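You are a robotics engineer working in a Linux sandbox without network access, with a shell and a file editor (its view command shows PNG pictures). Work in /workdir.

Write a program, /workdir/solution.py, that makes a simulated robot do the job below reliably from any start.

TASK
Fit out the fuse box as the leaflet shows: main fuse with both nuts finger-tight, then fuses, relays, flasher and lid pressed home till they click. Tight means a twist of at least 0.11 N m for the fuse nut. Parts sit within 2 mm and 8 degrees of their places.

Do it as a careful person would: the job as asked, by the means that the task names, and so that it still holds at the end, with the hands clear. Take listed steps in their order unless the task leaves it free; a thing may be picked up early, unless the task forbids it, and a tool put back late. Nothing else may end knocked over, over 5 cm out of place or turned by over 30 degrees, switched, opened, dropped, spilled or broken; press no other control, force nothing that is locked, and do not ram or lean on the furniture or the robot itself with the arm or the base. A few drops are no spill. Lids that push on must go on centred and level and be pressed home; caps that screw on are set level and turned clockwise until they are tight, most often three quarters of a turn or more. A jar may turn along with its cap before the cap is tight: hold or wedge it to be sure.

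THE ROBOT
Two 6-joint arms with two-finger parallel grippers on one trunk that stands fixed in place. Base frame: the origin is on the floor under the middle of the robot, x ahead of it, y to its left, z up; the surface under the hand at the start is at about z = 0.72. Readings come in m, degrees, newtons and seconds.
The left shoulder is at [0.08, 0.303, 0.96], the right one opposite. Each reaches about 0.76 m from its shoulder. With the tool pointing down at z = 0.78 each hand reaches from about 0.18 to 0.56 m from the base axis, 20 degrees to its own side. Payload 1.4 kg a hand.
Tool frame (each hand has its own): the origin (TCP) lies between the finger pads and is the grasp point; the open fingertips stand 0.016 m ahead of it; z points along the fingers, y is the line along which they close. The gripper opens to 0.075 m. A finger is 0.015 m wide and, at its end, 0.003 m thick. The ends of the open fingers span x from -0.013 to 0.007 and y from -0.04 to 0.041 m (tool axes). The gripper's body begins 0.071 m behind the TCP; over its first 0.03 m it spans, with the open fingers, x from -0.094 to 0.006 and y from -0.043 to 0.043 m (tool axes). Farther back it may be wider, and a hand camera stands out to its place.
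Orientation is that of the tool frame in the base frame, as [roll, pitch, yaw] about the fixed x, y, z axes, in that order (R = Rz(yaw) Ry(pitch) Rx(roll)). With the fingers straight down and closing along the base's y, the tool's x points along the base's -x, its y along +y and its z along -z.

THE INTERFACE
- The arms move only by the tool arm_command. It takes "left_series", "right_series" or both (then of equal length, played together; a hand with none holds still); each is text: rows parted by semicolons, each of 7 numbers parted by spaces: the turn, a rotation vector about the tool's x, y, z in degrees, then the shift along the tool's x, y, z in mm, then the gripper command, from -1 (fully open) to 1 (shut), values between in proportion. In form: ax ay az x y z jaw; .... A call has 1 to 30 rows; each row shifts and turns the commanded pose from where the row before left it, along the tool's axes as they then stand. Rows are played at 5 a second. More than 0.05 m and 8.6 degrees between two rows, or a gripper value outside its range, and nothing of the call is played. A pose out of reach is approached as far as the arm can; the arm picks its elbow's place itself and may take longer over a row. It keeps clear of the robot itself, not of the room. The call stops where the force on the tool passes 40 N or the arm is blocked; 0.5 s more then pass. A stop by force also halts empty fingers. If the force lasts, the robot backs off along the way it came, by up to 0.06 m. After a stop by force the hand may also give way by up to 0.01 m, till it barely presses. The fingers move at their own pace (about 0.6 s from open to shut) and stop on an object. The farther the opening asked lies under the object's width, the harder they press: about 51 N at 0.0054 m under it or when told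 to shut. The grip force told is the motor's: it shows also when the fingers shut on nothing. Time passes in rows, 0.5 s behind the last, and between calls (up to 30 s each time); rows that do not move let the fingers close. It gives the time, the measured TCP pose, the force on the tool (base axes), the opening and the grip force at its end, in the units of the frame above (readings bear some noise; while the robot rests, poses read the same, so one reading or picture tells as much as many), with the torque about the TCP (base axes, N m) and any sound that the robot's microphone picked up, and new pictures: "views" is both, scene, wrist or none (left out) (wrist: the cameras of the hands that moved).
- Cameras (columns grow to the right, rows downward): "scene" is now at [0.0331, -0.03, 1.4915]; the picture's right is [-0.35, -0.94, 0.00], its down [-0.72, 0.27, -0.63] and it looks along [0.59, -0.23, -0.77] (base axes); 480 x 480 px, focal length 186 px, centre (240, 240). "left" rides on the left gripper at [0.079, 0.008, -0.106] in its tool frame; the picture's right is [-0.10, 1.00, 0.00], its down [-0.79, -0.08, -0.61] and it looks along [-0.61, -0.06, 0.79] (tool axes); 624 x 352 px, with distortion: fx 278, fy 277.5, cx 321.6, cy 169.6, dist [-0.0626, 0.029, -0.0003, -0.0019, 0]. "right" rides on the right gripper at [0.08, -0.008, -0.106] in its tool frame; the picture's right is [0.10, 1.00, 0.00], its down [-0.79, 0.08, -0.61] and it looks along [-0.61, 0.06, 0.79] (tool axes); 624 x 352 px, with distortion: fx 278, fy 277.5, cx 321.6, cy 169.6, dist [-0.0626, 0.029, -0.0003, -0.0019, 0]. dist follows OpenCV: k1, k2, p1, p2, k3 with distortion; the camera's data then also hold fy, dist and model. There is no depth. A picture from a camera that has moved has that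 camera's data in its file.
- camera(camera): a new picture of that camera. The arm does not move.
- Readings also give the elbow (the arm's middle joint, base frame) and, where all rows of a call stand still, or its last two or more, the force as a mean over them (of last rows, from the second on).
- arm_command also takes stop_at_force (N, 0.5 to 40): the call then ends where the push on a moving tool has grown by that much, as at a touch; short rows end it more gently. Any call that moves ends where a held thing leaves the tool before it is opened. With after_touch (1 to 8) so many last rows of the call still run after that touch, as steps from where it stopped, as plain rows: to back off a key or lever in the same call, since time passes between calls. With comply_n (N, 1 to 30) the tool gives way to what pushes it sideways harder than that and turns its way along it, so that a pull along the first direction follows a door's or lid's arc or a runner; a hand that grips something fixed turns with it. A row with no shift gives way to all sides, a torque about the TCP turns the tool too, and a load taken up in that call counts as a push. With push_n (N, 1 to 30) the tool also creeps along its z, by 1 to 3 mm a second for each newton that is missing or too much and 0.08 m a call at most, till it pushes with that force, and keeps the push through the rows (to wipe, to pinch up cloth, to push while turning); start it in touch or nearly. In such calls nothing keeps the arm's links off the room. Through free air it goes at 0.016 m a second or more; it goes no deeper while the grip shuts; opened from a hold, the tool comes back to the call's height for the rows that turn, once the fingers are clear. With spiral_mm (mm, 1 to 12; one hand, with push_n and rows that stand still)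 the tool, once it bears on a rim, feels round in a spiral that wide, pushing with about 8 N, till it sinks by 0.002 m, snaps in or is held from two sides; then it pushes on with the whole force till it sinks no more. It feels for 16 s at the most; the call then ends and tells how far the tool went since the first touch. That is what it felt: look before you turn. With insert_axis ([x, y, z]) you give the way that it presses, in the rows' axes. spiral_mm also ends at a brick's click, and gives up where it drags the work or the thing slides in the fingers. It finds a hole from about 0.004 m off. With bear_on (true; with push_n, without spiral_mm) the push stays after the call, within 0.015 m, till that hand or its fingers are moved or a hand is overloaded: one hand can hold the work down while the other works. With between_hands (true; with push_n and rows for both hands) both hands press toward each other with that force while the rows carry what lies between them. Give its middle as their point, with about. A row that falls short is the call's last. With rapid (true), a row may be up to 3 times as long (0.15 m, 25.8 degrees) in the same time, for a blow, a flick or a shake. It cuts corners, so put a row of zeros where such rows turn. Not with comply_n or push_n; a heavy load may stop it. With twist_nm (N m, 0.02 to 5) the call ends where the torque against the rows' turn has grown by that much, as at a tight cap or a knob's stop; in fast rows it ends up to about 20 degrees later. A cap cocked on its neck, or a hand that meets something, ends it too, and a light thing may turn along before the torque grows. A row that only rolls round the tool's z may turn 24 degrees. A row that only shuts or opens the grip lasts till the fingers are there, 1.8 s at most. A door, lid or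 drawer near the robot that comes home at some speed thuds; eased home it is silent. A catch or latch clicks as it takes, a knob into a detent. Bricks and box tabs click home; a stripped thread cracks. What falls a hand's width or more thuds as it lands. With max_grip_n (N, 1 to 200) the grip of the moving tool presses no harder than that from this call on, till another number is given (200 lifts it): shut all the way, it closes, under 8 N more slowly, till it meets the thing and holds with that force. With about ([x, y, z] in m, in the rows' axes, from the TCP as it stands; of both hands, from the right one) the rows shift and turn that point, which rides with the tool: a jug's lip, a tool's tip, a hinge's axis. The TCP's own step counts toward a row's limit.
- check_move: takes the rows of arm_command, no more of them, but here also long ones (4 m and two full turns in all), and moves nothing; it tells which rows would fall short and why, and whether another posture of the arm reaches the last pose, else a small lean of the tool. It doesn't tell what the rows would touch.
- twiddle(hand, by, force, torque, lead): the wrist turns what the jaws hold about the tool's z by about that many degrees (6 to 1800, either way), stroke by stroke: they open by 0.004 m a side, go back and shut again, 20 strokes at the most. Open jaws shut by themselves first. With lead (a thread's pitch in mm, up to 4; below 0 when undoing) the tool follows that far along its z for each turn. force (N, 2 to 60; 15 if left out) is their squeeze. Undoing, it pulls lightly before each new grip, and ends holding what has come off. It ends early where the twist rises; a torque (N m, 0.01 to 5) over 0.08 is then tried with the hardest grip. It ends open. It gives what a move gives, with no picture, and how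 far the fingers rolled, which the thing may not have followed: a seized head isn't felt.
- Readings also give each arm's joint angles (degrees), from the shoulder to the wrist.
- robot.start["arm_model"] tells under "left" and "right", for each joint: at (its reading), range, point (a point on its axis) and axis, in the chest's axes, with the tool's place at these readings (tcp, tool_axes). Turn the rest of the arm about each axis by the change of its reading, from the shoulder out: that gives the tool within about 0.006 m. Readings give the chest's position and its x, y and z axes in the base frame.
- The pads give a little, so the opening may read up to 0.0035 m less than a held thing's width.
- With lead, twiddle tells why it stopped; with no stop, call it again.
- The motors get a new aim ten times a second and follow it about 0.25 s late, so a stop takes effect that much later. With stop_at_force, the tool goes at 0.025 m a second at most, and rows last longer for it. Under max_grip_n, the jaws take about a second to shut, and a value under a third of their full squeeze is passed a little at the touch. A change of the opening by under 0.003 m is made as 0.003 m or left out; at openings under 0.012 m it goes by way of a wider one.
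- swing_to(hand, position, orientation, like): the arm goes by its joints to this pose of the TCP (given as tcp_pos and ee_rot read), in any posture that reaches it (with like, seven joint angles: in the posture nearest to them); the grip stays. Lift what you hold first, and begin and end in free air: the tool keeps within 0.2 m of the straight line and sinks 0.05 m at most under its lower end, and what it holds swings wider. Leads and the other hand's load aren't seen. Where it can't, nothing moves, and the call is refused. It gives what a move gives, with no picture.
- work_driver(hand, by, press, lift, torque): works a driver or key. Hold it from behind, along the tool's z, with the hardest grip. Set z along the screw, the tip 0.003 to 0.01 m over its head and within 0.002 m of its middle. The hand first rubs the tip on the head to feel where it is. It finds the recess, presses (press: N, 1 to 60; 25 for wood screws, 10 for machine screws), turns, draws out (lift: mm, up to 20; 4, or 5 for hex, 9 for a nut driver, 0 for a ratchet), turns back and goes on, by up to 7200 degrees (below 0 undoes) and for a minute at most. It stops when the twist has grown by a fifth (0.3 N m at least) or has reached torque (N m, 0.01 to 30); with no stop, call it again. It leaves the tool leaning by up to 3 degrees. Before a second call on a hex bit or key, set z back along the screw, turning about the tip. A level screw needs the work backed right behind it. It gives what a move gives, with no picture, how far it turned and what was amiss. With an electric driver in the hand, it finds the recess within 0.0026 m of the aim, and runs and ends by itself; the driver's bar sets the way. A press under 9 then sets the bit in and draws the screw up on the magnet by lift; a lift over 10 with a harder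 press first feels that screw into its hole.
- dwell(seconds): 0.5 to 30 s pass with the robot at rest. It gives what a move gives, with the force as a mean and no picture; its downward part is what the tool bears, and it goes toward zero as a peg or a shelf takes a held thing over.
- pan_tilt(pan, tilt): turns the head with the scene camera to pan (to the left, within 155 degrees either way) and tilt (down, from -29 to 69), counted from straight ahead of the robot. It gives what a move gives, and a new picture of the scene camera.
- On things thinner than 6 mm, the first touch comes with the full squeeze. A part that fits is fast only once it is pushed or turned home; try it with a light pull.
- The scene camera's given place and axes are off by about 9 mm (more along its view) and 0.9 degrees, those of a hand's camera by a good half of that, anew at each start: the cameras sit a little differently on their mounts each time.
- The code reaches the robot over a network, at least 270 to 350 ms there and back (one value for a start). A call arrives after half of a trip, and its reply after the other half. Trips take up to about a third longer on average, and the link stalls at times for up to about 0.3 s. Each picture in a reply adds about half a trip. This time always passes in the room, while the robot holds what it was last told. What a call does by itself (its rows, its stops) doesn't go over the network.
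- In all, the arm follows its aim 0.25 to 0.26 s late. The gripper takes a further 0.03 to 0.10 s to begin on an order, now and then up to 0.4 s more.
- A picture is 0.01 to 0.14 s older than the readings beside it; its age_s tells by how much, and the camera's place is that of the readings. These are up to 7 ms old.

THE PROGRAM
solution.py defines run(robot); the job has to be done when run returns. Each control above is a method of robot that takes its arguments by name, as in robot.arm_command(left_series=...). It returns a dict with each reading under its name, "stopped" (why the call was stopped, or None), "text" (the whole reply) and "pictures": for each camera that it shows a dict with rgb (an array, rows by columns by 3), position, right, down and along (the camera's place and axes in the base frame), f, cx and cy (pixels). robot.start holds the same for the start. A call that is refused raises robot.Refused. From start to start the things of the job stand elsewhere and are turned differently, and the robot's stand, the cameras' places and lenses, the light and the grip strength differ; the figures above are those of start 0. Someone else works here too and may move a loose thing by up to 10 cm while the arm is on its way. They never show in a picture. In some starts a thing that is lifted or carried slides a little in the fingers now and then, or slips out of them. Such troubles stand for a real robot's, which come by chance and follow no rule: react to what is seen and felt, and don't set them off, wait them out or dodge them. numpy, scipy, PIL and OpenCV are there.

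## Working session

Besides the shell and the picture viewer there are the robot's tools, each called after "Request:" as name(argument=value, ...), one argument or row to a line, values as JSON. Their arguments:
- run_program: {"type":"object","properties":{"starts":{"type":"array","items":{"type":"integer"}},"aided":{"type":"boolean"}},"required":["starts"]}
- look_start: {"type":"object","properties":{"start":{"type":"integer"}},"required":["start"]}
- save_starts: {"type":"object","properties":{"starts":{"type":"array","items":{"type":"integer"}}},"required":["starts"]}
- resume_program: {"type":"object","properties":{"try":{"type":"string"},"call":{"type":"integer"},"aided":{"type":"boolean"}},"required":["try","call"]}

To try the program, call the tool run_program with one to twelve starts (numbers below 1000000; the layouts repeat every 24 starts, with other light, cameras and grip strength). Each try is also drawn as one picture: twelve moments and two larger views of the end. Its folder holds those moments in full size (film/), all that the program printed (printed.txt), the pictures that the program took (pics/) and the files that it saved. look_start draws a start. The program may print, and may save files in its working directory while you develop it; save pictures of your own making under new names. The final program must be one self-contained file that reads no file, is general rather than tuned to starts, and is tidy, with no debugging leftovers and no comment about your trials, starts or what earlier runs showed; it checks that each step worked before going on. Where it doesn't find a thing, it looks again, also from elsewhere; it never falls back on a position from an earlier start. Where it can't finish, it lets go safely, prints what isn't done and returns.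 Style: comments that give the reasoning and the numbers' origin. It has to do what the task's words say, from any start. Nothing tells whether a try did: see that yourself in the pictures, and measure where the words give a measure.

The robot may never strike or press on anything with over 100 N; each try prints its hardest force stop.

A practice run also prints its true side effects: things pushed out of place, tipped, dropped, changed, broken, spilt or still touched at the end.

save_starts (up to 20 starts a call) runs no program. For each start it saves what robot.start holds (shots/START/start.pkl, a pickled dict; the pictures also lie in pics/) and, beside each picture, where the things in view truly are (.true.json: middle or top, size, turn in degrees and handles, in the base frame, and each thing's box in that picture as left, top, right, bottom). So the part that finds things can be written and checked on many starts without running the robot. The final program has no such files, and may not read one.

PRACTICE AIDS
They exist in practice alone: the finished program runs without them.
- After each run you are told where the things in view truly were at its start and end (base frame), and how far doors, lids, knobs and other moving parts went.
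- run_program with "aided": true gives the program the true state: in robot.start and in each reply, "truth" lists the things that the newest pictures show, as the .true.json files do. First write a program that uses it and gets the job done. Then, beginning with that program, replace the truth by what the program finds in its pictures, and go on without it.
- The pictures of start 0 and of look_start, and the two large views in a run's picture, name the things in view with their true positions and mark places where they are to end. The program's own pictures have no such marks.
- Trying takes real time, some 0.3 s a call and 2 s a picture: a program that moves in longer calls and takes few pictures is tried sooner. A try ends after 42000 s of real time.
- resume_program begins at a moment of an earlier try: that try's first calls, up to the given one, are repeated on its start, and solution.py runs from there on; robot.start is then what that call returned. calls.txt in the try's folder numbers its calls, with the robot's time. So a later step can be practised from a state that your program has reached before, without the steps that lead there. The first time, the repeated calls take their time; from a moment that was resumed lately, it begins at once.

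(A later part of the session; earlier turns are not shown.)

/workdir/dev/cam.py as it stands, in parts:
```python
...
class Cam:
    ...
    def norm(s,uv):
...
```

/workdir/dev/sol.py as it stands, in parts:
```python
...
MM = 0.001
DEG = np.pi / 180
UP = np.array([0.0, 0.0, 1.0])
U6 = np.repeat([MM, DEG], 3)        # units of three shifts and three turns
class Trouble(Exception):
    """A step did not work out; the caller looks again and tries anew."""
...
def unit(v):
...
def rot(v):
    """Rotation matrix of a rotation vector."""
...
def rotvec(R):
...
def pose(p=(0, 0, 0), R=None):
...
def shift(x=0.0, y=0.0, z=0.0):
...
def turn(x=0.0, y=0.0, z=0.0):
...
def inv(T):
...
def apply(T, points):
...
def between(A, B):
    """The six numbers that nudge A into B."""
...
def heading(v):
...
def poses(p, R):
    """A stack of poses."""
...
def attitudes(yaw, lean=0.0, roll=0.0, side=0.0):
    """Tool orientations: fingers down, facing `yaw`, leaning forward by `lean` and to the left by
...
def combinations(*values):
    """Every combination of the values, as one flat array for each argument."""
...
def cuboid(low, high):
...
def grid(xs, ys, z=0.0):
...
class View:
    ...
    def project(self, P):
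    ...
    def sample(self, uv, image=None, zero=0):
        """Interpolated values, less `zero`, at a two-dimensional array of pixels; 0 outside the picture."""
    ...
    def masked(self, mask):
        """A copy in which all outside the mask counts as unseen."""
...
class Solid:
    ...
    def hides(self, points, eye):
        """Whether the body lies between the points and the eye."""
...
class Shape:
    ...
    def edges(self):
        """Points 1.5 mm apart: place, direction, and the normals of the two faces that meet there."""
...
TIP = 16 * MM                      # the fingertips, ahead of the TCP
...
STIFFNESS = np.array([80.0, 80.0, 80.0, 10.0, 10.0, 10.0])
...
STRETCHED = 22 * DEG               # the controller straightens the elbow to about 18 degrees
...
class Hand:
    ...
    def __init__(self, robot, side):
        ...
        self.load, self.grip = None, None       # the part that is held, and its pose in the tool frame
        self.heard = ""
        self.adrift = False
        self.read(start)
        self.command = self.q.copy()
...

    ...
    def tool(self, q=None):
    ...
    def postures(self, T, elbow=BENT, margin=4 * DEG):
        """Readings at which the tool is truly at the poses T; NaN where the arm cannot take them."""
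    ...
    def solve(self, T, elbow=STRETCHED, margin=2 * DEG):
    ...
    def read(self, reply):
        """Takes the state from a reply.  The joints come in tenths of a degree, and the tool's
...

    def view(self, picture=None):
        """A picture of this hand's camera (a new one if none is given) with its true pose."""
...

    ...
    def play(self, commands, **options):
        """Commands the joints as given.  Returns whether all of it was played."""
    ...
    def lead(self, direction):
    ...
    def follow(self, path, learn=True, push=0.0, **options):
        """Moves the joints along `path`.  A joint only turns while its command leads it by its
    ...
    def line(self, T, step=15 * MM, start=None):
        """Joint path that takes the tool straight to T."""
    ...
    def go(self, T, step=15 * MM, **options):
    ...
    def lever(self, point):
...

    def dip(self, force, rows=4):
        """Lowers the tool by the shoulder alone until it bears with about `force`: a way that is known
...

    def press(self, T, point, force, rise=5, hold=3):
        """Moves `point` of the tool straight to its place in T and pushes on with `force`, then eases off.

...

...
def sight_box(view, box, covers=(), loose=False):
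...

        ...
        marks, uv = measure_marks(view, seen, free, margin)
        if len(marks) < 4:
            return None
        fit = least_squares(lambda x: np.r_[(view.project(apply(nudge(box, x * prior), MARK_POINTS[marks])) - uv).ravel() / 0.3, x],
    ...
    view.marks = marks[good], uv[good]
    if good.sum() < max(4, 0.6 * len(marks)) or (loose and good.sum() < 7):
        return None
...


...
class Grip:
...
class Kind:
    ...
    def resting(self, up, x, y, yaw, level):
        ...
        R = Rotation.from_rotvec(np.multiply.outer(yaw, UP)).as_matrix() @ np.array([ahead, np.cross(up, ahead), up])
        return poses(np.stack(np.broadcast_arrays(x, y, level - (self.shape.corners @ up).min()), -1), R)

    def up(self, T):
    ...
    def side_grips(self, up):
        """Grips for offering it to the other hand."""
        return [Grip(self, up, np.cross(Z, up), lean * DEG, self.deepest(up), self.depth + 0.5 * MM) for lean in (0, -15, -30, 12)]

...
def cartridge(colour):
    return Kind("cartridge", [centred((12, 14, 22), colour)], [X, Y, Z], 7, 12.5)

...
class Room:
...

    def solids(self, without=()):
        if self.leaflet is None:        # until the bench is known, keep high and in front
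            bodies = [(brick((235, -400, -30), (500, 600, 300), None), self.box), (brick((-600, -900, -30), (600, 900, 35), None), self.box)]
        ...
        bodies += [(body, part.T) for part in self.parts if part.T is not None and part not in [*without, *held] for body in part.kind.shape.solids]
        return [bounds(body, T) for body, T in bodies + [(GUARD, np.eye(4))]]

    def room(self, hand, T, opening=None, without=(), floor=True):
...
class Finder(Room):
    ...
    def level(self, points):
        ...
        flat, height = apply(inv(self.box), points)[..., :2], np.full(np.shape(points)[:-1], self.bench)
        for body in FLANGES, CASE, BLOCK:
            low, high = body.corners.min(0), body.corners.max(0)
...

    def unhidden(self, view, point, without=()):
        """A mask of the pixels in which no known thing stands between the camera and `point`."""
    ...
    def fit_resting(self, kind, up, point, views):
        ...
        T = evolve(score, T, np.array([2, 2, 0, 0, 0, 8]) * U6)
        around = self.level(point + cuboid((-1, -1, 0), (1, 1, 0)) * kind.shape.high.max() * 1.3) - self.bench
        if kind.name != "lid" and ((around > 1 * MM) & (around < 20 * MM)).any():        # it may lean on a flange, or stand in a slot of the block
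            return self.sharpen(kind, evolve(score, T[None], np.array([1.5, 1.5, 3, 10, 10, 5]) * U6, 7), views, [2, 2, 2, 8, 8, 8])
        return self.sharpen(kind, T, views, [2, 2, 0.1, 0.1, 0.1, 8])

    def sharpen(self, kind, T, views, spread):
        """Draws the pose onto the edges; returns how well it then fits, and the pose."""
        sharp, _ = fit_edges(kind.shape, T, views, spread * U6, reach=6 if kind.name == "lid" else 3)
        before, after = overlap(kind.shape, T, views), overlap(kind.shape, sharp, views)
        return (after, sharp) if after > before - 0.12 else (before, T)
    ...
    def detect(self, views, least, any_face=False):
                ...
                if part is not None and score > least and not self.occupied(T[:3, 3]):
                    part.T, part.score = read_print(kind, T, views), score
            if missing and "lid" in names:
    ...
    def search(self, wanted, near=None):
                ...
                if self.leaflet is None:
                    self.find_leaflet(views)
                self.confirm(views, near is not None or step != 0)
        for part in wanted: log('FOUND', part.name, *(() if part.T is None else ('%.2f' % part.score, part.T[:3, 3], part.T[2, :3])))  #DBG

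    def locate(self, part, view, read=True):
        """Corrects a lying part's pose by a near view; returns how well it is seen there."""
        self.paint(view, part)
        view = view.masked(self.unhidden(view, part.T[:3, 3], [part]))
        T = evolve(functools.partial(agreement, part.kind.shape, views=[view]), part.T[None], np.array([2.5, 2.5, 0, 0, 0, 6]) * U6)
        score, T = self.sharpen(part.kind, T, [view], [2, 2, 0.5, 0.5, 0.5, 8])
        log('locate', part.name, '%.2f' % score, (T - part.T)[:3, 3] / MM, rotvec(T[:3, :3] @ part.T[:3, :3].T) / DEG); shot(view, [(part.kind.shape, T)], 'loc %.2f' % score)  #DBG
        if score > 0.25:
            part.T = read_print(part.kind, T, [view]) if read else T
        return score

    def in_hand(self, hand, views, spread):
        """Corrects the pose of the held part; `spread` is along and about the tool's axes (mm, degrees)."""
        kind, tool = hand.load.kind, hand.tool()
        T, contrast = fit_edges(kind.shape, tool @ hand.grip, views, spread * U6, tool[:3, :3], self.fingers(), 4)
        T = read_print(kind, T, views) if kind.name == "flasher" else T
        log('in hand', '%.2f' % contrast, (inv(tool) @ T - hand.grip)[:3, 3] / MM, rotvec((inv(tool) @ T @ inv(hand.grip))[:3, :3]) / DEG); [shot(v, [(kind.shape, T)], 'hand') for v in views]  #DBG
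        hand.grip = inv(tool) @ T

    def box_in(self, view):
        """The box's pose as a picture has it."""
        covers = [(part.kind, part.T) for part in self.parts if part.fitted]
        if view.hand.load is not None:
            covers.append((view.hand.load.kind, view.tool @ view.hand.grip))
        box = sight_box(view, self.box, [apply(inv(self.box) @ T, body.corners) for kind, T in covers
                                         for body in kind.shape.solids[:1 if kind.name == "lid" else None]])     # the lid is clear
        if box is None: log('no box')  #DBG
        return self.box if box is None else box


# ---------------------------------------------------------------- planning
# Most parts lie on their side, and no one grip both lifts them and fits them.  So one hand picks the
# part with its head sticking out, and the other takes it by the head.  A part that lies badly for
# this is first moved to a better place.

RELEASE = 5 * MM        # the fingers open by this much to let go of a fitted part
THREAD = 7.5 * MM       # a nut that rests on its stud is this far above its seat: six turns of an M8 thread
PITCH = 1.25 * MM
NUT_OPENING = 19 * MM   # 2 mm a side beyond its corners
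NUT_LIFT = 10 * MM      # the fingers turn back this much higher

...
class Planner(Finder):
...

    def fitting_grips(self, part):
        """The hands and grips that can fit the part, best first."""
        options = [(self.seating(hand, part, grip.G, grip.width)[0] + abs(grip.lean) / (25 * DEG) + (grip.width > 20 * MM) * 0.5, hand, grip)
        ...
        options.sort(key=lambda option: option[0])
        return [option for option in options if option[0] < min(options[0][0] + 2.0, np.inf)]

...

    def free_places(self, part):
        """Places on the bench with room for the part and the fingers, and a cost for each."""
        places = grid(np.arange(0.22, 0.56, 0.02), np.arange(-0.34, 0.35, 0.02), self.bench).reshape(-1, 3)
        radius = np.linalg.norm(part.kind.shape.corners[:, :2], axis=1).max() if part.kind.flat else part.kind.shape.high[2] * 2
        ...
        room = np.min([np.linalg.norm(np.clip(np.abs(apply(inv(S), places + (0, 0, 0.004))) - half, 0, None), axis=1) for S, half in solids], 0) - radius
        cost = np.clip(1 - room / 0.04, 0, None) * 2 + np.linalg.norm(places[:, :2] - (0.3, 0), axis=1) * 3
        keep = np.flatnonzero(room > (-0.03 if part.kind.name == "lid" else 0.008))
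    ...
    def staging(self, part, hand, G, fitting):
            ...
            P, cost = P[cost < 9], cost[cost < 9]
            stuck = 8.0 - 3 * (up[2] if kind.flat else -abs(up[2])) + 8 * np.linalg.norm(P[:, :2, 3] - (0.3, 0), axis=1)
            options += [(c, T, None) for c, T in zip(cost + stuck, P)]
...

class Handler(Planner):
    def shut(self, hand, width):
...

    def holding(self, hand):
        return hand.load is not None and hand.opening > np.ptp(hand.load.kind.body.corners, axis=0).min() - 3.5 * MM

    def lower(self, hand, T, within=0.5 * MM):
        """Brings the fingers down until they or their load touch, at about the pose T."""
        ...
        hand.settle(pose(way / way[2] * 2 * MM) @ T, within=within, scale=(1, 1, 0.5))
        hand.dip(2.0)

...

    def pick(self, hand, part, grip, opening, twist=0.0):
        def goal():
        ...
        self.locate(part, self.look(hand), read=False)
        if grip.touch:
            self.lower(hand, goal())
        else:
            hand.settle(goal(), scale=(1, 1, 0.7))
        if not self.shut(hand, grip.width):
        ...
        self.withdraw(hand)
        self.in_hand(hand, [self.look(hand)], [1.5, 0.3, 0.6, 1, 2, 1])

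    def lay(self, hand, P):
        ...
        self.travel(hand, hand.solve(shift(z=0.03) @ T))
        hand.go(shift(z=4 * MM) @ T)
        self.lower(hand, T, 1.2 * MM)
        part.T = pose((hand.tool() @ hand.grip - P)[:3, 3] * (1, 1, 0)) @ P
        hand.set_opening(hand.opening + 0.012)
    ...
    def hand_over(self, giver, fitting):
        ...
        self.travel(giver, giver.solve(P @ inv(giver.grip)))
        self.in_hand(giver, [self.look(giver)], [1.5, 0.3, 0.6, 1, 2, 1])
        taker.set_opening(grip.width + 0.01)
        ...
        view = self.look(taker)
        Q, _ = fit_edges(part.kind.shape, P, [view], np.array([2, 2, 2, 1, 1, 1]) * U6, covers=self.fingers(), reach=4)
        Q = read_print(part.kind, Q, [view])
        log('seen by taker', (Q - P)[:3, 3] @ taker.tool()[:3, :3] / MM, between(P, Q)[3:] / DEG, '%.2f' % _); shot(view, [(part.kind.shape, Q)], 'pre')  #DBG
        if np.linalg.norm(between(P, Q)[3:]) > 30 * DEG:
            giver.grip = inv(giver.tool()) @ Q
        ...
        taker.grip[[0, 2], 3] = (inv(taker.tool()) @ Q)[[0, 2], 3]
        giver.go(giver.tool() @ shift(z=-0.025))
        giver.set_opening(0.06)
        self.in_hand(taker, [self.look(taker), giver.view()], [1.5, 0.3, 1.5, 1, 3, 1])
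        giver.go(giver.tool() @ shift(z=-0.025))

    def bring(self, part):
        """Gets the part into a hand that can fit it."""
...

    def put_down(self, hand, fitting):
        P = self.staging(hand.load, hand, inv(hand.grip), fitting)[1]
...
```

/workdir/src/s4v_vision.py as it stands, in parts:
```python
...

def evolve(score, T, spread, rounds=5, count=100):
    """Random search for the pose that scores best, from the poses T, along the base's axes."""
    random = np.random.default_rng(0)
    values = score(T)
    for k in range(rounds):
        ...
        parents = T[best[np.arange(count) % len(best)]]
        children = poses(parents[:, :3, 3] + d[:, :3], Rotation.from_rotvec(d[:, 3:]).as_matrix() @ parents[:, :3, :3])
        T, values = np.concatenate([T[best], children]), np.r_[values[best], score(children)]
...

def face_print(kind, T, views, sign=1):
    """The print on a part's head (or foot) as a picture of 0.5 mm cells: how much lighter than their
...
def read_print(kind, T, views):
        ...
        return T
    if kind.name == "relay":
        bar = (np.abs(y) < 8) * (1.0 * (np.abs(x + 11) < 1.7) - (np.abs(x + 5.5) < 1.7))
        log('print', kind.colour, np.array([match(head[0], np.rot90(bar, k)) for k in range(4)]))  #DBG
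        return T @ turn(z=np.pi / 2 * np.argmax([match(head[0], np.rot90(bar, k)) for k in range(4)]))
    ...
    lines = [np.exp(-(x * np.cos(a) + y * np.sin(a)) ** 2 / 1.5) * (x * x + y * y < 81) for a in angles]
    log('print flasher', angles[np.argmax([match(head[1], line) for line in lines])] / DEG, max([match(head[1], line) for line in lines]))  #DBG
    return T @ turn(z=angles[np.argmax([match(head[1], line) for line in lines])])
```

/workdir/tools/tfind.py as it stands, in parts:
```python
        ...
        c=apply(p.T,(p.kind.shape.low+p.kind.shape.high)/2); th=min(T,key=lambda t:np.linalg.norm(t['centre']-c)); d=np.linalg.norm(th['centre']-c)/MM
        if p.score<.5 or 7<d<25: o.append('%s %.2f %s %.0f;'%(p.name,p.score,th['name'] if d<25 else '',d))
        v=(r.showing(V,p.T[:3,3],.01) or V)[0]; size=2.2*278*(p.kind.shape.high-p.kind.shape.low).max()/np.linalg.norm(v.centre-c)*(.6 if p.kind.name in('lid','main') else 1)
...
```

View /workdir/pics/a.png

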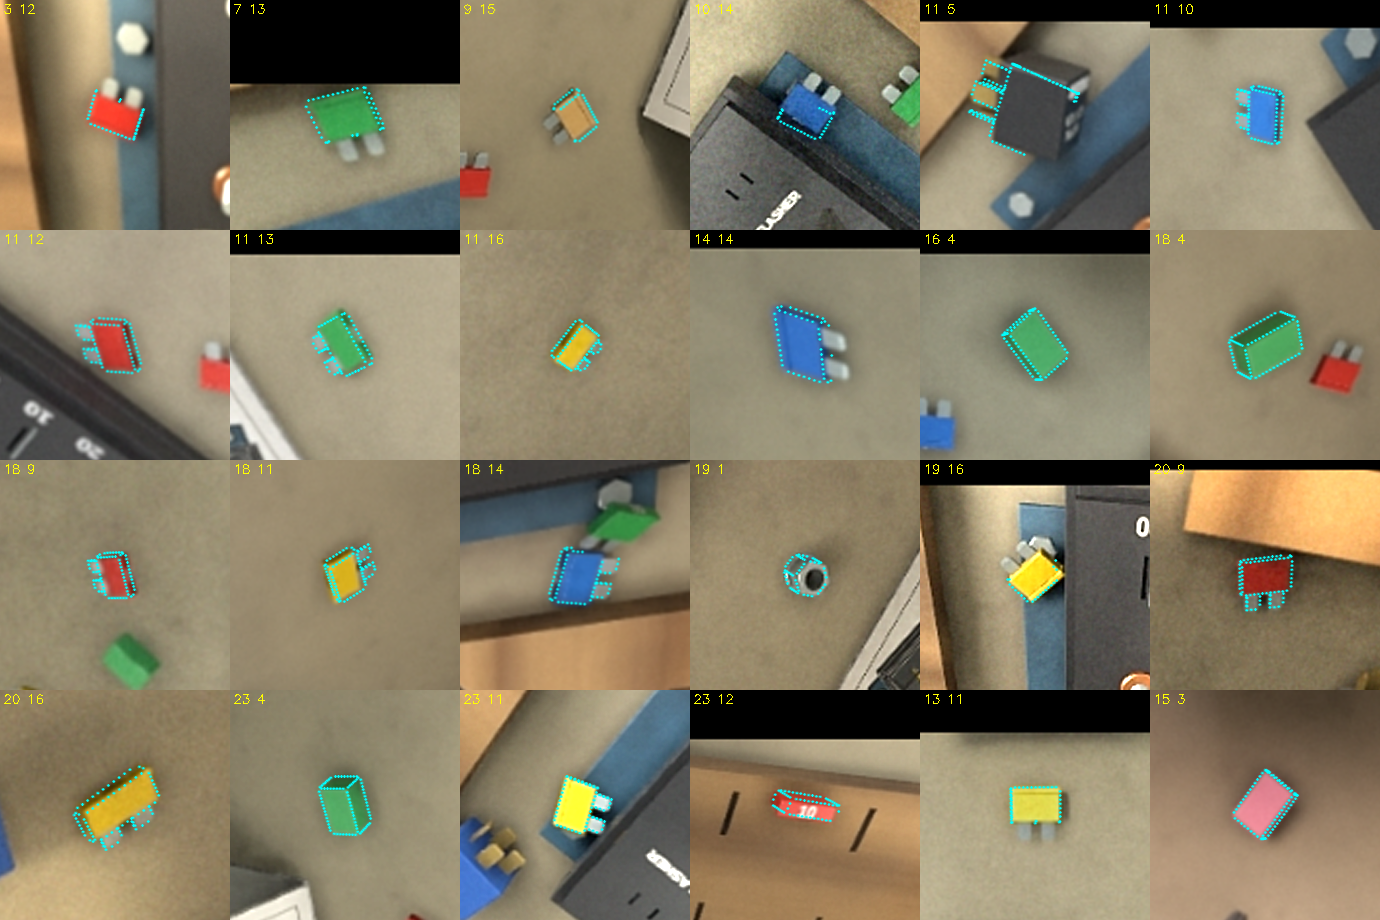

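```bash
cd /workdir; for s in 4 22; do grep -E "checkpoint above|\] at |pressed|ray|no box" runs/031_start$s/log.txt | cut -c1-130 | head -42; done; grep -l "snap" runs/0*/log.txt
```

```text
[396 145 1121] checkpoint above 30 A cartridge
[410 157 1145] at [ 0.17  0.18  5.65  0.35  0.16 -0.29] [-0.13 -0.07  0.24] 
[411 157 1148] pressed 5.0 [-1.4   0.99  6.99]
[413 158 1151] no box
[413 158 1151] at [ 0.21  0.91  1.84  0.39  0.29 -0.32] [-1.55 -0.22  3.63] 
[414 158 1154] pressed 12.0 [ 0.    0.52 13.16]
[416 159 1156] no box
[416 159 1156] at [ 0.43  0.82  0.2   0.39  0.29 -0.32] [-0.5 -0.7  4.2] 
[417 159 1159] pressed 22.0 [ 1.86 -0.3  19.32]
[419 160 1162] no box
[419 160 1162] at [ 0.6   0.97 -3.32  0.31  0.17 -0.25] [ 2.16 -2.06  5.54] heard: snap
runs/023_start3/log.txt
runs/031_start13/log.txt
runs/031_start4/log.txt
```

```bash
cd /workdir; grep -E "checkpoint above|\] at |pressed|ray|no box|settled" runs/031_start13/log.txt | sed -n '/above 40/,$p' | grep -v "settled [0-3]" | cut -d']' -f2- | cut -c1-110 | head -64; cut -c1-150 runs/023_start3/log.txt | head -40
```

```text
 checkpoint above 40 A cartridge
 at [ 2.53 -3.38 10.88 -0.24 -0.41 -0.22] [-0.01 -0.59  2.88] 
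 pressed 5.0 [-2.62  1.93  9.62]
 at [ 2.57 -3.47 10.88 -0.1  -0.64 -0.12] [-1.19  0.78  3.75] 
 pressed 12.0 [-3.59  2.56 16.73]
 at [ 2.77 -3.47 10.84 -0.02 -0.89 -0.  ] [-0.65 -0.48  3.57] 
 pressed 22.0 [-5.51  4.1  27.23]
 at [ 4.3  -3.23 10.19 -0.17 -2.02  0.48] [ 0.81 -2.51  3.4 ] 
 pressed 32.0 [ 0.1 -0.3  1.5]
 at [ 2.92 -1.69  9.98 -0.5  -2.85  0.84] [-0.16  0.24  0.42] 
 ray [ 6.49 -0.64 22.1 ]
 settled 8 [-0.13  0.05 -0.34]
 at [ 1.66 -0.57  8.61  0.   -0.44 -0.2 ] [-1.38  1.86  0.5 ] 
 pressed 5.0 [-1.74  1.28  7.59]
 at [ 5.15  0.13 -3.68 -0.11 -1.02  0.05] [-1.38  1.06  2.31] 
 pressed 12.0 [ 1.38 -0.34  9.31]
 at [ 5.24  0.12 -3.7  -0.1  -1.02  0.13] [-1.01  0.93  3.3 ] 
 pressed 22.0 [ 1.41  0.06 20.12]
 at [ 5.16 -0.   -3.66 -0.06 -1.08 -0.05] [ 0.09 -1.54  3.13] 
 pressed 32.0 [ 2.  -1.2  0.7]
 at [ 4.75 -0.02 -3.63 -1.05 -0.96 -0.26] [ 0.47 -0.78 -0.07] 
 settled 4 [1.78 0.91 0.2 ]
 settled 4 [0.68 1.09 1.81]
 settled 6 [0.47 0.02 0.27]
 settled 9 [ 0.69 -0.37  0.35]
 checkpoint above fan relay
 no box
 no box
 no box
 no box
 at [ 0.82  1.16 13.72  0.6  -0.39 -0.26] [-1.75 -0.5   2.08] 
 pressed 5.0 [-0.07 -0.55 14.36]
 no box
 at [ 0.61  4.77 13.58  0.57 -0.86 -0.11] [3.61 0.94 4.26] 
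 pressed 12.0 [ 1.01 -0.63 17.92]
 no box
 at [ 2.31  4.51 12.59  0.97 -2.36 -0.16] [4.35 1.35 3.8 ] 
 pressed 22.0 [-0.44  0.61 26.48]
 no box
 at [ 3.91  5.06 11.08  1.29 -3.34 -0.14] [2.02 0.34 5.07] 
 pressed 32.0 [ 0.78  0.48 35.76]
 no box
 at [ 3.57  6.26 10.09  1.3  -4.17 -0.08] [ 2.62 -0.3   6.53] 
 ray [ 5.13 -0.65 23.51]
 no box
 no box
 no box
 no box
 at [ 0.81 -0.4  12.28  0.51 -0.06 -0.25] [2.38 1.46 3.05] 
 pressed 5.0 [ 1.07  0.31 14.93]
 no box
 at [ 0.37 -0.21 12.25  0.62 -0.5  -0.2 ] [4.49 1.16 3.25] 
 pressed 12.0 [-0.19  0.03 19.49]
 no box
 at [ 0.06  0.04 12.03  0.9  -1.08 -0.23] [3.48 0.8  3.65] 
 pressed 22.0 [ 0.33  0.83 28.37]
 no box
 at [-1.82 -0.23 10.81  1.08 -1.45 -0.16] [-0.4  -0.26  5.79] 
 pressed 32.0 [ 0.41  0.33 35.65]
 no box
 at [-1.86 -0.42  9.44  1.08 -1.61 -0.16] [-1.86 -0.32  6.38] 
 ray [ 6.14 -0.74 21.63]
 no box
 no box
[0 0 0] restore /workdir/runs/019_start3/cp/0000475.8_above.pkl 475.8
[0 0 0] drift [ 0.   -0.   -0.01  0.    0.    0.  ]
[0 0 0] drift [ 0.01 -0.01  0.    0.01 -0.    0.01]
[0 0 0] drift [-0.34 -0.27 -1.  ]
[4 3 482] settled 2 [ 0.01  0.03 -0.08]
[5 4 485] TRY 0 0 aim [-0.04 -0.05  7.04] got [ 0.06  0.4   6.84 -0.07  0.16  0.17] [-0.4  0.9  1.2]
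[16 14 501] settled 9 [ 0.35 -0.12 -0.14]
[17 15 504] TRY 0 0.7 aim [-0.4   0.75  7.04] got [-0.52  0.4   6.8  -0.32  0.21  0.23] [-0.5 -0.3 -0.5]
[22 19 513] settled 3 [ 0.04 -0.16 -0.28]
[23 20 515] TRY 0 -0.7 aim [-0.14 -0.62  7.04] got [-0.16  0.4   6.89 -0.02  0.45  0.35] [-0.5  0.3  1.2]
[33 29 531] settled 8 [ 0.09 -0.04 -0.03]
[34 30 534] TRY 0 1.4 aim [-0.1   1.43  7.04] got [-0.33  0.4   5.83 -0.26  0.23  0.1 ] [0.5 1.3 2.2]
[46 41 554] settled 10 [-0.81 -0.36 -0.19]
[47 42 556] TRY 0 -1.4 aim [ 0.72 -1.02  7.04] got [ 0.42  0.34  6.78  0.56  0.46 -0.19] [0.3 1.  1.4]
[55 49 569] settled 6 [ 0.24 -0.15  0.07]
[56 50 572] TRY 0 2.1 aim [-0.22  2.25  7.04] got [-0.31  2.22  7.2  -0.12  0.31 -0.29] [1.6 0.2 3.1]
[63 56 583] settled 5 [ 0.19 -0.08 -0.33]
[64 57 586] TRY 0 -2.1 aim [-0.31 -2.12  7.04] got [-0.55 -2.19  7.16 -0.07  0.15 -0.04] [2.9 0.5 2.2]
[69 61 595] settled 3 [0.34 0.15 0.12]
[70 62 597] TRY 1 0 aim [ 0.72 -0.15  7.04] got [ 0.95  0.41  6.86 -0.09  0.36  0.14] [ 0.3 -0.1  0.1]
[77 68 609] settled 5 [0.22 0.3  0.24]
[78 69 612] TRY -1 0 aim [-1.11 -0.25  7.04] got [-0.96  0.39  7.24  0.    0.1  -0.29] [ 1.3 -0.4  0.6]
[90 80 632] settled 10 [ 0.93 -1.37 -0.24]
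[91 81 634] TRY 2 0 aim [0.88 1.23 7.04] got [ 0.94  0.43  7.1  -0.49  0.37  0.19] [ 0.9  0.3 -0.3]
[98 87 646] settled 5 [ 0.12 -0.24 -0.09]
[99 88 649] TRY -2 0 aim [-2.17  0.2   7.04] got [-2.09  0.05  6.66 -0.08  0.14  0.19] [-0.5 -0.1  0.3]
[111 99 668] settled 10 [-0.61  0.08 -0.45]
[112 100 671] TRY 3 0 aim [ 3.45 -0.16  7.04] got [ 3.14 -0.33  6.74 -0.56  0.41  0.09] [1.7 0.8 3.1]
[120 107 684] settled 6 [ 0.19 -0.26 -0.36]
[121 108 686] TRY -3 0 aim [-3.34  0.15  7.04] got [-3.37  0.12  7.09 -0.04  0.13  0.21] [-0.5  1.3  1.1]
[129 115 700] settled 6 [ 0.05  0.15 -0.17]
[130 116 703] TRY 1 1 aim [0.9  0.8  7.04] got [ 0.86  0.4   6.07 -0.56  0.45  0.32] [-0.5  0.5  1.6]
[140 125 720] settled 8 [-0.27  0.08 -0.44]
[141 126 723] TRY -1 -1 aim [-0.88 -1.18  7.04] got [-0.77  0.38  6.17  0.9  -0.04 -0.06] [0.5 1.  2.7]
[150 134 738] settled 7 [0.38 0.23 0.33]
[151 135 740] TRY 0 0 aim [-0.25 -0.17  7.04] got [-0.15  0.4   6.03 -0.    0.7   0.18] [-0.7 -0.4  0.6]
[152 136 743] F 6 [-0.15  0.42  5.3   0.01  0.79  0.23] [-0.37 -0.63  7.95] [-0.02  0.02  0.03] ["right joints allow a turn about the tool's z of: [80
[155 138 748] box (array([-0.81,  0.51, -0.18,  0.  , -0.  , -0.04]), 10)
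[155 138 748]   eased [-0.14  0.42  5.29  0.01  0.74  0.23] [-0.49 -0.24  2.86]
[156 139 751] F 12 [-0.15  0.44  3.46  0.    0.77  0.22] [-0.66 -1.17 13.61] [-0.04  0.04  0.  ] ["right joints allow a turn about the tool's z of: [8
```

```bash
cd /workdir; cat tools/sub.py; tools/ed <<'E'
# --- print reading
cut('s4v','def face_print(','    if kind.name == "relay":\n        bar','''def slide(T, start, view, spread, axes=np.eye(3)):
    """One picture hardly tells distance: moves T along its line of sight to where it best agrees with
    the pose `start`, which may be off by `spread` along `axes`."""
    ray = T[:3, 3] - view.centre
    along, off = ray @ axes / spread, (T - start)[:3, 3] @ axes / spread
    return pose(-ray * (off @ along) / (along @ along)) @ T


def head_print(kind, T, views, covers):
    """The logarithm of the brightness on and around a part's head, in cells of 0.5 mm; None if no view
    shows that face well."""
    steps = np.arange(-40, 41) * 0.5 * MM
    face = apply(T, grid(steps, steps, kind.half[2]))
    spots = apply(T, grid(*np.outer(kind.half[:2], (-0.6, 0, 0.6)), kind.half[2])).reshape(-1, 3)
    best, sharpest = None, 2.0        # some 2 mm a pixel
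    for view in views:
        ray = view.centre - face[40, 40]
        slant = unit(ray) @ T[:3, 2]
        if (slant > max(0.3, sharpest * np.linalg.norm(ray)) and ray @ view.T[:3, 2] < 0
                and view.sample(view.project(spots)[None], view.free).min() > 0.9
                and not any(body.hides(apply(inv(S), spots), apply(inv(S), view.centre)).any() for body, S in covers)):
            best, sharpest = view, slant / np.linalg.norm(ray)
    return None if best is None else np.log(cv2.GaussianBlur(best.sample(best.project(face)).max(-1), (0, 0), 1.0) + 8)


def lettering(face):
    """How much darker a band across the middle of a face is than the bands 3.5 mm to either side."""
    if face is None:
        return LETTERING
    bands = [cv2.blur(image, (15, 3))[:, 38:43] for image in (face, face.T.copy())]
    return max((np.minimum(band[29:38], band[43:52]) - band[36:45]).max() for band in bands)


def read_print(kind, T, views, covers=()):
    """Turns a pose to suit the print: a relay's white bar marks its front, the line on the flasher
    runs across its pins, and only its lettering tells a cartridge's head from its foot."""
    head = head_print(kind, T, views, covers) if kind.name in PRINTED else None
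    if kind.name == "cartridge":
        flipped = T @ turn(x=np.pi)
        log('print', kind.colour, '%.3f %.3f' % (lettering(head), lettering(head_print(kind, flipped, views, covers))))  #DBG
        return flipped if lettering(head_print(kind, flipped, views, covers)) > lettering(head) else T
    if head is None:
        return T
    x, y, _ = np.moveaxis(grid(*[np.arange(-35, 36) * 0.5] * 2), -1, 0)
    ink = cv2.morphologyEx(head, cv2.MORPH_TOPHAT if kind.name == "relay" else cv2.MORPH_BLACKHAT, np.ones((15, 15)))

    def match(mask):
        return cv2.matchTemplate(ink, (mask / np.abs(mask).sum()).astype(np.float32), cv2.TM_CCORR).max()

''')
import re
s=open('src/s4v_vision.py').read().replace('match(head[0], ','match(').replace('match(head[1], ','match(');open('src/s4v_vision.py','w').write(s)
sub('s4v','''def evolve(score, T, spread, rounds=5, count=100):
    """Random search for the pose that scores best, from the poses T, along the base's axes."""
    random = np.random.default_rng(0)
    values = score(T)''','''def evolve(score, T, spread, rounds=5, count=100, mend=lambda T: T):
    """Random search for the pose that scores best, from the poses T, along the base's axes."""
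    random, T = np.random.default_rng(0), mend(T)
    values = score(T)''','''children = poses(parents[:, :3, 3] + d[:, :3], Rotation.from_rotvec(d[:, 3:]).as_matrix() @ parents[:, :3, :3])''',
'''children = mend(poses(parents[:, :3, 3] + d[:, :3], Rotation.from_rotvec(d[:, 3:]).as_matrix() @ parents[:, :3, :3]))''')
# --- room
sub('s5','''    def solids(self, without=()):
''','''    def bodies(self, without=()):
        """The known things, each as a convex body and its pose."""
''','''        return [bounds(body, T) for body, T in bodies + [(GUARD, np.eye(4))]]
''','''        return bodies + [(GUARD, np.eye(4))]

    def solids(self, without=()):
        return [bounds(body, T) for body, T in self.bodies(without)]
''')
# --- resting
sub('s3k','''        return poses(np.stack(np.broadcast_arrays(x, y, level - (self.shape.corners @ up).min()), -1), R)
''','''        corners = self.body.corners if self.name == "blade" else self.shape.corners        # it stands only in a slot
        return poses(np.stack(np.broadcast_arrays(x, y, level - (corners @ up).min()), -1), R)
''','''        return [Grip(self, up, np.cross(Z, up), lean * DEG, self.deepest(up), self.depth + 0.5 * MM) for lean in (0, -15, -30, 12)]''',
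'''        out = min(self.depth + 2.5 * MM, 1.22 * self.half[2])
        return [Grip(self, up, np.cross(Z, up), lean * DEG, self.deepest(up), out) for lean in (0, -15, -30, 12)]''',
'[X, Y, Z], 7, 12.5)','[X, Y, Z], 6, 12.5)')
sub('s6','for body in FLANGES, CASE, BLOCK:','for body in FLANGES, *BOLTS, CASE, BLOCK:',
'''    def unhidden(self''','''    def rested(self, kind, T):
        """The poses T, raised or lowered until the part bears on what is under it."""
        points = kind.shape.edges[0, ::3] @ T[:, :3, :3].transpose(0, 2, 1)
        heights = (self.level(T[:, None, :3, 3] + 0.85 * points) - points[..., 2]).max(1)
        return poses(np.c_[T[:, :2, 3], heights], T[:, :3, :3])

    def unhidden(self''')
cut('s6','        around = self.level(','    def sharpen','''        around = self.level(point + cuboid((-1, -1, 0), (1, 1, 0)) * kind.shape.high.max() * 1.3)
        level = self.sharpen(kind, T, views, [2, 2, 0.1, 0.1, 0.1, 8])
        if kind.name == "lid" or np.ptp(around) < 1 * MM:
            return level
        T = evolve(score, T[None], np.array([3, 3, 0, 14, 14, 8]) * U6, 7, mend=functools.partial(self.rested, kind))
        leaning = self.sharpen(kind, T, views, [2, 2, 0.7, 5, 5, 8])
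        return leaning if leaning[0] > level[0] - 0.03 else level

''')
sub('s6','''part.T, part.score = read_print(kind, T, views), score''','''part.T = read_print(kind, T, views, self.bodies(self.parts[-1:]))
                    part.score = score  #DBG''')
E
cat > /tmp/c2.py <<'E'
import sys;sys.path.insert(0,'/workdir/tools')
from off import *
for run in ['031_start4','031_start13','031_start15','031_start22']:
    r=state(run,'found'); L=open(RUN(run)+'/log.txt').read().splitlines(); n=int([l for l in L if 'checkpoint found' in l][0].split()[1])
    V=views(r,run,range(26,n+1))
    for p in r.parts[3:5]:
        for T in (p.T,p.T@turn(x=np.pi)):
            F=[head_print(p.kind,T,[v],r.bodies([p,r.parts[-1]])) for v in V]
            print(run,p.name,np.array([lettering(f) for f in F if f is not None]))
E
OMP_NUM_THREADS=1 python3 /tmp/c2.py
```

```text
def sub(f,*pairs):
    f=f if '/' in f else __import__('glob').glob('/workdir/src/'+f+'_*')[0]
    s=open(f).read()
    for a,b in zip(pairs[::2],pairs[1::2]):
        assert a in s,(f,a); s=s.replace(a,b)
    open(f,'w').write(s)
def cut(f,a,b,new):
    "replace from a up to (not including) b; b=None: to the end"
    f=f if '/' in f else __import__('glob').glob('/workdir/src/'+f+'_*')[0]
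    s=open(f).read();i=s.index(a);j=len(s) if b is None else s.index(b,i+1);open(f,'w').write(s[:i]+new+s[j:])
031_start4 30 A cartridge []
031_start4 30 A cartridge [0.01]
031_start4 40 A cartridge [0.09 0.12 0.17]
031_start4 40 A cartridge [ 0.01 -0.01  0.01 -0.  ]
031_start13 30 A cartridge [0.15 0.13 0.15 0.12]
031_start13 30 A cartridge []
031_start13 40 A cartridge [-0.    0.01]
031_start13 40 A cartridge []
031_start15 30 A cartridge [0.12]
031_start15 30 A cartridge []
031_start15 40 A cartridge [0.14]
031_start15 40 A cartridge [0.03 0.03]
031_start22 30 A cartridge [0.15 0.13 0.12 0.17]
031_start22 30 A cartridge []
031_start22 40 A cartridge [0.17]
031_start22 40 A cartridge []
```

```bash
cd /workdir; tools/ed <<'E'
sub('s2','''        self.heard = ""
        self.adrift''','''        self.heard = ""
        self.box = None                         # the box as this hand's camera last had it
        self.adrift''',
'''    def view(self, picture=None):''','''    def holding(self):
        """Whether the part is still between the fingers.  The pads give by up to 3.5 mm."""
        return self.load is not None and self.opening > 2 * self.load.kind.half.min() - 3.5 * MM

    def check_load(self):
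        if not self.holding():
            raise Trouble("the %s slipped from the fingers" % self.load.name)

    def view(self, picture=None):''')
cut('s2','    def dip(self','    def press','''    def dip(self, distance, force):
        """Lowers the tool by `distance` and on until it bears with about `force`.  The shoulder alone does
        it: a way that is known exactly, since the other joints stay stuck."""
        down = -self.lever((0, 0, TIP))[1, 2] * np.eye(6)[1]
        start = self.q + 0.9 * self.lead(np.sign(down))
        extra = distance * down / (down @ down) + force * down / STIFFNESS + 0.1 * self.lead(np.sign(down))
        self.play([start + extra * k / 4 for k in range(5)] + [start + extra] * 2 + [self.q.copy()])

''')
sub('s6','''                    self.find_leaflet(views)
''','''                    self.find_leaflet(views)
                for part in self.parts:        # one may have been moved, or taken for another
                    part.T = part.T if part.fitted else None
''')
cut('s6','    def locate(self',None,'''    def locate(self, part, view, read=True):
        """Corrects a lying part's pose by a near view.  Returns False if that shows it is not there."""
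        kind, turning = part.kind, 3 if part.kind.name == "flasher" else 7        # a round thing looks alike from all sides
        self.paint(view, part)
        view = view.masked(self.unhidden(view, part.T[:3, 3], [part]))
        area, right, wrong = coverage(kind.shape, part.T[None], [view])[:, 0, 0]
        if right + wrong < 0.35 * area:
            log('locate', part.name, 'hidden'); shot(view, [(kind.shape, part.T)], 'hidden')  #DBG
            return True
        T = evolve(functools.partial(agreement, kind.shape, views=[view]), part.T[None], np.array([2.5, 2.5, 0.5, 0, 0, turning]) * U6)
        score, T = self.sharpen(kind, T, [view], [2, 2, 0.7, 0.5, 0.5, turning])
        T = slide(T, part.T, view, np.array([2, 2, 0.7]))
        log('locate', part.name, '%.2f' % score, (T - part.T)[:3, 3] / MM, rotvec(T[:3, :3] @ part.T[:3, :3].T) / DEG); shot(view, [(kind.shape, T)], 'loc %.2f' % score)  #DBG
        if score > 0.25:
            part.T = read_print(kind, T, [view], self.bodies([part, self.parts[-1]])) if read else T
        return score > 0.25

    def trace_held(self, kind, T, view, spread, axes):
        """The pose of a held part as a view has it; `spread` is along and about `axes` (mm, degrees)."""
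        seen, contrast = fit_edges(kind.shape, T, [view], spread * U6, axes, self.fingers(), 4)
        seen = slide(seen, T, view, np.array(spread[:3]), axes)
        log('held', view.hand.side, '%.2f' % contrast, (seen - T)[:3, 3] @ axes / MM, rotvec(seen[:3, :3] @ T[:3, :3].T) @ axes / DEG); shot(view, [(kind.shape, seen)], 'hand'); keep_held(view, kind, T, self)  #DBG
        return seen

    def in_hand(self, hand, spread=(1.5, 0.3, 0.6, 1, 2, 1)):
        """Corrects the pose of the held part in the fingers."""
        view = self.look(hand)
        hand.check_load()
        T = self.trace_held(hand.load.kind, view.tool @ hand.grip, view, spread, view.tool[:3, :3])
        hand.grip = inv(view.tool) @ (read_print(hand.load.kind, T, [view]) if hand.load.kind.name == "flasher" else T)

    def box_in(self, view):
        """The box's pose as a picture has it, or else as the last one had it."""
        hand, covers = view.hand, [(part.kind, part.T) for part in self.parts if part.fitted]
        if hand.load is not None:
            covers.append((hand.load.kind, view.tool @ hand.grip))
        box = sight_box(view, self.box, [apply(inv(self.box) @ T, body.corners) for kind, T in covers
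                                         for body in kind.shape.solids[:1 if kind.name == "lid" else None]])     # the lid is clear
        log('box', *(() if box is None else (view.marks[0], between(self.box, box) / U6)))  #DBG
        hand.box = hand.box if box is None else box
        return hand.box
''')
sub('s3','''        if len(marks) < 4:
            return None''','''        if len(marks) < 2:
            return None''','''    if good.sum() < max(4, 0.6 * len(marks)) or (loose and good.sum() < 7):''','''    if good.sum() < max(7 if loose else 2, 0.6 * len(marks)):''')
# --- planner
sub('s7','''    def fitting_grips(self, part):
        """The hands and grips that can fit the part, best first."""''','''    def fitting_grips(self, part, slack=0.7):
        """The hands and grips that can fit the part, from the best to those that cost `slack` more."""''','options[0][0] + 2.0, np.inf','options[0][0] + slack, np.inf',
'np.arange(0.22, 0.56, 0.02)','np.arange(0.26, 0.56, 0.02)','places[:, :2] - (0.3, 0)','places[:, :2] - (0.32, 0)','P[:, :2, 3] - (0.3, 0)','P[:, :2, 3] - (0.32, 0)',
'''    def free_places(self''','''    def dragging(self, part):
        """How a fingertip on its top can drag a part away from walls, and toward the middle of an arm's
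        reach: the hand, the tool's pose in the part's frame, and the shift.  None if it cannot."""
        skin, lengths, drags = part.kind.shape.edges[0, ::2].astype(np.float32), np.arange(0, 0.101, 0.005), []
        for way in [rot(UP * angle) @ X for angle in np.arange(0, 360, 15) * DEG]:
            T = poses(part.T[:3, 3] + np.outer(lengths, way), part.T[:3, :3])
            room = clearances(T, skin, 0 * skin[:, 0], self.solids([part]))
            reach = np.min([np.linalg.norm((T[:, :3, 3] - hand.shoulder)[:, :2], axis=1) for hand in self.hands], 0)
            cost = np.clip([(reach - 0.62) / 0.015, (0.28 - T[:, 0, 3]) / 0.015, (0.02 - room) / 0.005], 0, None).sum(0) + lengths / 0.06
            cost[np.cumsum(room < min(room[0], 3 * MM) - 1 * MM) > 0] = np.inf
            k = 2 + cost[2:].argmin()
            if cost[k] < np.inf:
                drags.append((cost[k], lengths[k] * way))
        for _, move in sorted(drags, key=lambda drag: drag[0])[:6]:
            cost, hand, T = min([self.pressing(hand, part, move) for hand in self.hands], key=lambda option: option[0])
            if cost < np.inf:
                return hand, inv(part.T) @ T, move
        return None

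    def pressing(self, hand, part, move):
        """Cost, hand and tool pose for dragging a part by `move` with the shut fingers."""
        body, up = part.kind.shape.solids[part.kind.name == "lid"].corners, part.kind.up(part.T)
        top = apply(part.T, body[body @ up > (body @ up).max() - 0.3 * MM])
        spots = top.mean(0) + np.vstack([share * (top - top.mean(0)) for share in (0.15, 0.6)][part.kind.name == "lid":])
        k, lean, roll, side = combinations(np.arange(len(spots)), np.arange(-40, 63, 4) * DEG, np.arange(-90, 91, 30) * DEG, np.array([-25, 0, 25]) * DEG)
        R = attitudes(heading(part.T[:3, 3] - hand.shoulder), lean, roll, side)
        edge = np.c_[-np.tanh(8 * R[:, 2, :2]) * (6.5 * MM, 3 * MM), np.full(len(R), TIP)]        # where the fingertips bear
        T = poses(spots[k] - np.einsum("nij,nj->ni", R, edge), R)
        off = (spots - top.mean(0)) / np.linalg.norm(top - top.mean(0), axis=1).max()
        cost = (2 * np.linalg.norm(off, axis=1) + off @ unit(move))[k]        # pressed at its front, a tall part tips over
        cost += strain(hand, hand.postures(T, STRETCHED)) + 0 * strain(hand, hand.postures(backed(T, 0.035), STRETCHED)) + 4 * (1 + R[:, 2, 2])
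        fine = np.argsort(cost)[:min(400, (cost < 99).sum())]
        for first in range(0, len(fine), 16):
            some = fine[first:first + 16]
            for i in some[self.room(hand, T[some], 0.0, [part]) > 0]:
                way = np.array([pose(share * move) @ T[i] for share in (0.25, 0.5, 0.75, 1.0)] + [backed(T[i], 0.035)])
                if not np.isnan(hand.postures(way, STRETCHED - 2 * DEG)).any() and self.room(hand, way, 0.0, [part]).min() > 0:
                    return cost[i], hand, T[i]
        return np.inf, hand, None

    def free_places(self''')
# --- handler
cut('s8','    def holding(self','    def lower','')
sub('s8','hand.dip(2.0)','hand.dip(2 * MM, 1.2)')
cut('s8','    def pick(self','        if grip.touch:','''    def approach(self, hand, part, G):
        """Brings the hand to 35 mm from the pose G in the part's frame, and makes sure that the part is there."""
        self.travel(hand, hand.solve(backed(part.T @ G, 0.035)))
        if not self.locate(part, self.look(hand)) and not part.doubted:
            part.doubted = True        # if it is found here again, it was only glare
            raise Trouble("the %s is not where it was" % part.name)

    def close_in(self, hand, part, G):
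        hand.go(backed(part.T @ G, 8 * MM))
        hand.settle(backed(part.T @ G, 8 * MM), within=1.5 * MM)
        self.locate(part, self.look(hand), read=False)

    def drag(self, part, hand, G, move):
        log('DRAG', part.name, hand.side, move / MM, hand.solve(part.T @ G) / DEG, (part.T @ G)[2, :3])  #DBG
        hand.set_opening(0.0)
        start = part.T
        self.approach(hand, part, G)
        G = inv(part.T) @ pose((part.T - start)[:3, 3]) @ start @ G        # how it is turned does not matter
        self.close_in(hand, part, G)
        self.lower(hand, part.T @ G, 1 * MM)
        hand.follow(hand.line(pose(move) @ hand.tool(), 5 * MM), learn=False, push=DRAG_PUSH)
        log('dragged', hand.force); shot(hand.view(), [(part.kind.shape, pose(move) @ part.T)], 'dragged', size=150)  #DBG
        part.T = pose(move) @ part.T
        self.withdraw(hand)
        self.search_again(part)

    def pick(self, hand, part, grip, opening, twist=0.0):
        log('PICK', part.name, hand.side, grip.up, grip.G[:3, 1], '%.0f %.0f' % (grip.lean / DEG, twist / DEG), '%.4f %.4f' % (grip.depth, opening))  #DBG
        hand.set_opening(opening)
        G = pose(R=rot(grip.up * twist)) @ grip.G
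        planned = part.T @ G
        self.approach(hand, part, G)
        if part.kind.name == "flasher" and abs(grip.up[2]) < 0.5:        # it may have rolled, which does not matter to the grip
            roll = turn(z=heading(part.kind.up(part.T)) - heading(grip.up))
            G, grip = roll @ G, Grip(part.kind, roll[:3, :3] @ grip.up, roll[:3, :3] @ grip.G[:3, 1], grip.lean, grip.depth, grip.out)
        if (np.abs(between(planned, part.T @ G)) > np.array([15, 15, 15, 30, 30, 30]) * U6).any():
            raise Trouble("the %s lies otherwise than it seemed" % part.name)
        self.close_in(hand, part, G)
''')
sub('s8','self.lower(hand, goal())','self.lower(hand, part.T @ G)','hand.settle(goal(), scale','hand.settle(part.T @ G, scale',
'''self.in_hand(hand, [self.look(hand)], [1.5, 0.3, 0.6, 1, 2, 1])''','self.in_hand(hand)',
'''self.in_hand(giver, [self.look(giver)], [1.5, 0.3, 0.6, 1, 2, 1])''','self.in_hand(giver)',
'''        hand.go(shift(z=4 * MM) @ T)
''','''        hand.go(shift(z=4 * MM) @ T)
        hand.check_load()
''',
'''        Q, _ = fit_edges(part.kind.shape, P, [view], np.array([2, 2, 2, 1, 1, 1]) * U6, covers=self.fingers(), reach=4)
        Q = read_print(part.kind, Q, [view])
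''','''        Q = read_print(part.kind, self.trace_held(part.kind, P, view, (2, 2, 2, 1, 1, 1), view.tool[:3, :3]), [view])
''',
'''        giver.set_opening(0.06)
        self.in_hand(taker, [self.look(taker), giver.view()], [1.5, 0.3, 1.5, 1, 3, 1])
        giver.go(giver.tool() @ shift(z=-0.025))
''','''        self.in_hand(taker, (1.5, 0.3, 1.5, 1, 2, 1))
''','giver.go(giver.tool() @ shift(z=-0.025))','giver.go(giver.tool() @ shift(z=-0.05))',
'''class Handler(Planner):''','''DRAG_PUSH = 4.0         # N; well over what the joints' friction makes uncertain
AWKWARD = 5.0           # a grip that costs more than this is a last resort


class Handler(Planner):''')
cut('s8',"        log('seen by taker'","        if np.linalg.norm(between(P, Q)",'')
cut('s8','    def bring(self','    def put_down','''    def improve(self, part, fitting, limit):
        """Lifts a part to a better place; drags it if the best grip costs more than `limit`."""
        options, fetches = [], self.fetches(part)
        dragging = None if fetches and fetches[0][0] < limit else self.dragging(part)
        if dragging is not None:
            return self.drag(part, *dragging)
        for hand in self.hands:
            for cost, _, grip, twist, opening in [option for option in fetches if option[1] is hand][:4]:
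                options.append((cost + self.staging(part, hand, grip.G, fitting)[0], hand, grip, opening, twist))
        if not options:
            raise Trouble("no grip can lift the " + part.name)
        _, hand, grip, opening, twist = min(options, key=lambda option: option[0])
        self.pick(hand, part, grip, opening, twist)
        self.put_down(hand, fitting)

    def bring(self, part):
        """Gets the part into a hand that can fit it."""
        for slack, limit in [(0.7, AWKWARD)] * 3 + [(2.0, np.inf)] * 3:
            fitting = self.fitting_grips(part, slack)
            if not fitting:
                raise Trouble("no grip can fit the " + part.name)
            way = self.direct(part, fitting)
            if way is not None:
                hand, grip, opening = way
                self.pick(hand, part, grip, opening)
                if grip.up[2] > 0.5:
                    return hand
                self.hand_over(hand, self.fitting_grips(part, slack + 0.5))
                return self.other(hand)
            self.improve(part, fitting, limit)
        raise Trouble("the %s could not be brought to its seat" % part.name)

''')
sub('s6','''    def locate(self''','''    def search_again(self, part):
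        near, part.T = None if part.T is None else part.T[:3, 3], None
        self.search([part], near)

    def locate(self''')
open('src/dbg.py','a').write('''def keep_held(v, kind, T, r):  #DBG
    if not _D['on']: return  #DBG
    _os.makedirs('h', exist_ok=True); _pk.dump(([k for k, x in KINDS.items() if x is kind][0], T, [(h.tool(), h.opening, h.load is not None) for h in r.hands]), open('h/%04d.pkl' % v.n, 'wb'))  #DBG
''')
E
sed -i 's/        if p.score<.5 or 7<d<25/        if d<15 and not any(w in p.name for w in {"ten":["10 A"],"fifteen":["15 A"],"twenty":["20 A"],"thirty":["30 A f"],"five":["5 A"]}.get(th["name"].split()[0],[th["name"].replace("fuse ","").replace("box ","").split()[0]])): o.append("WRONG %s=%s;"%(p.name,th["name"]))\n        if p.score<.5 or 7<d<25/' tools/tfind.py
OMP_NUM_THREADS=1 python3 tools/tfind.py && OMP_NUM_THREADS=1 python3 /tmp/g.py
```

```text
3 7.4s
7 8.3s right nut 0.46 fuse nut 1; pump relay 0.27 pump relay 8;
9 7.4s
10 7.9s MISSING lid;
11 7.1s horn relay 0.84 horn relay 7; 5 A fuse of slot 7 0.31 five amp fuse 7;
14 7.3s right nut 0.39  371; MISSING 10 A fuse of slot 4;
16 7.1s
18 7.3s right nut 0.48  437; MISSING 5 A fuse of slot 7;
19 6.6s
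20 7.6s
23 7.4s
4 7.7s MISSING 20 A fuse of slot 8;
13 7.4s 20 A fuse of slot 8 0.46 twenty amp fuse 2;
15 8.1s
22 7.6s
```

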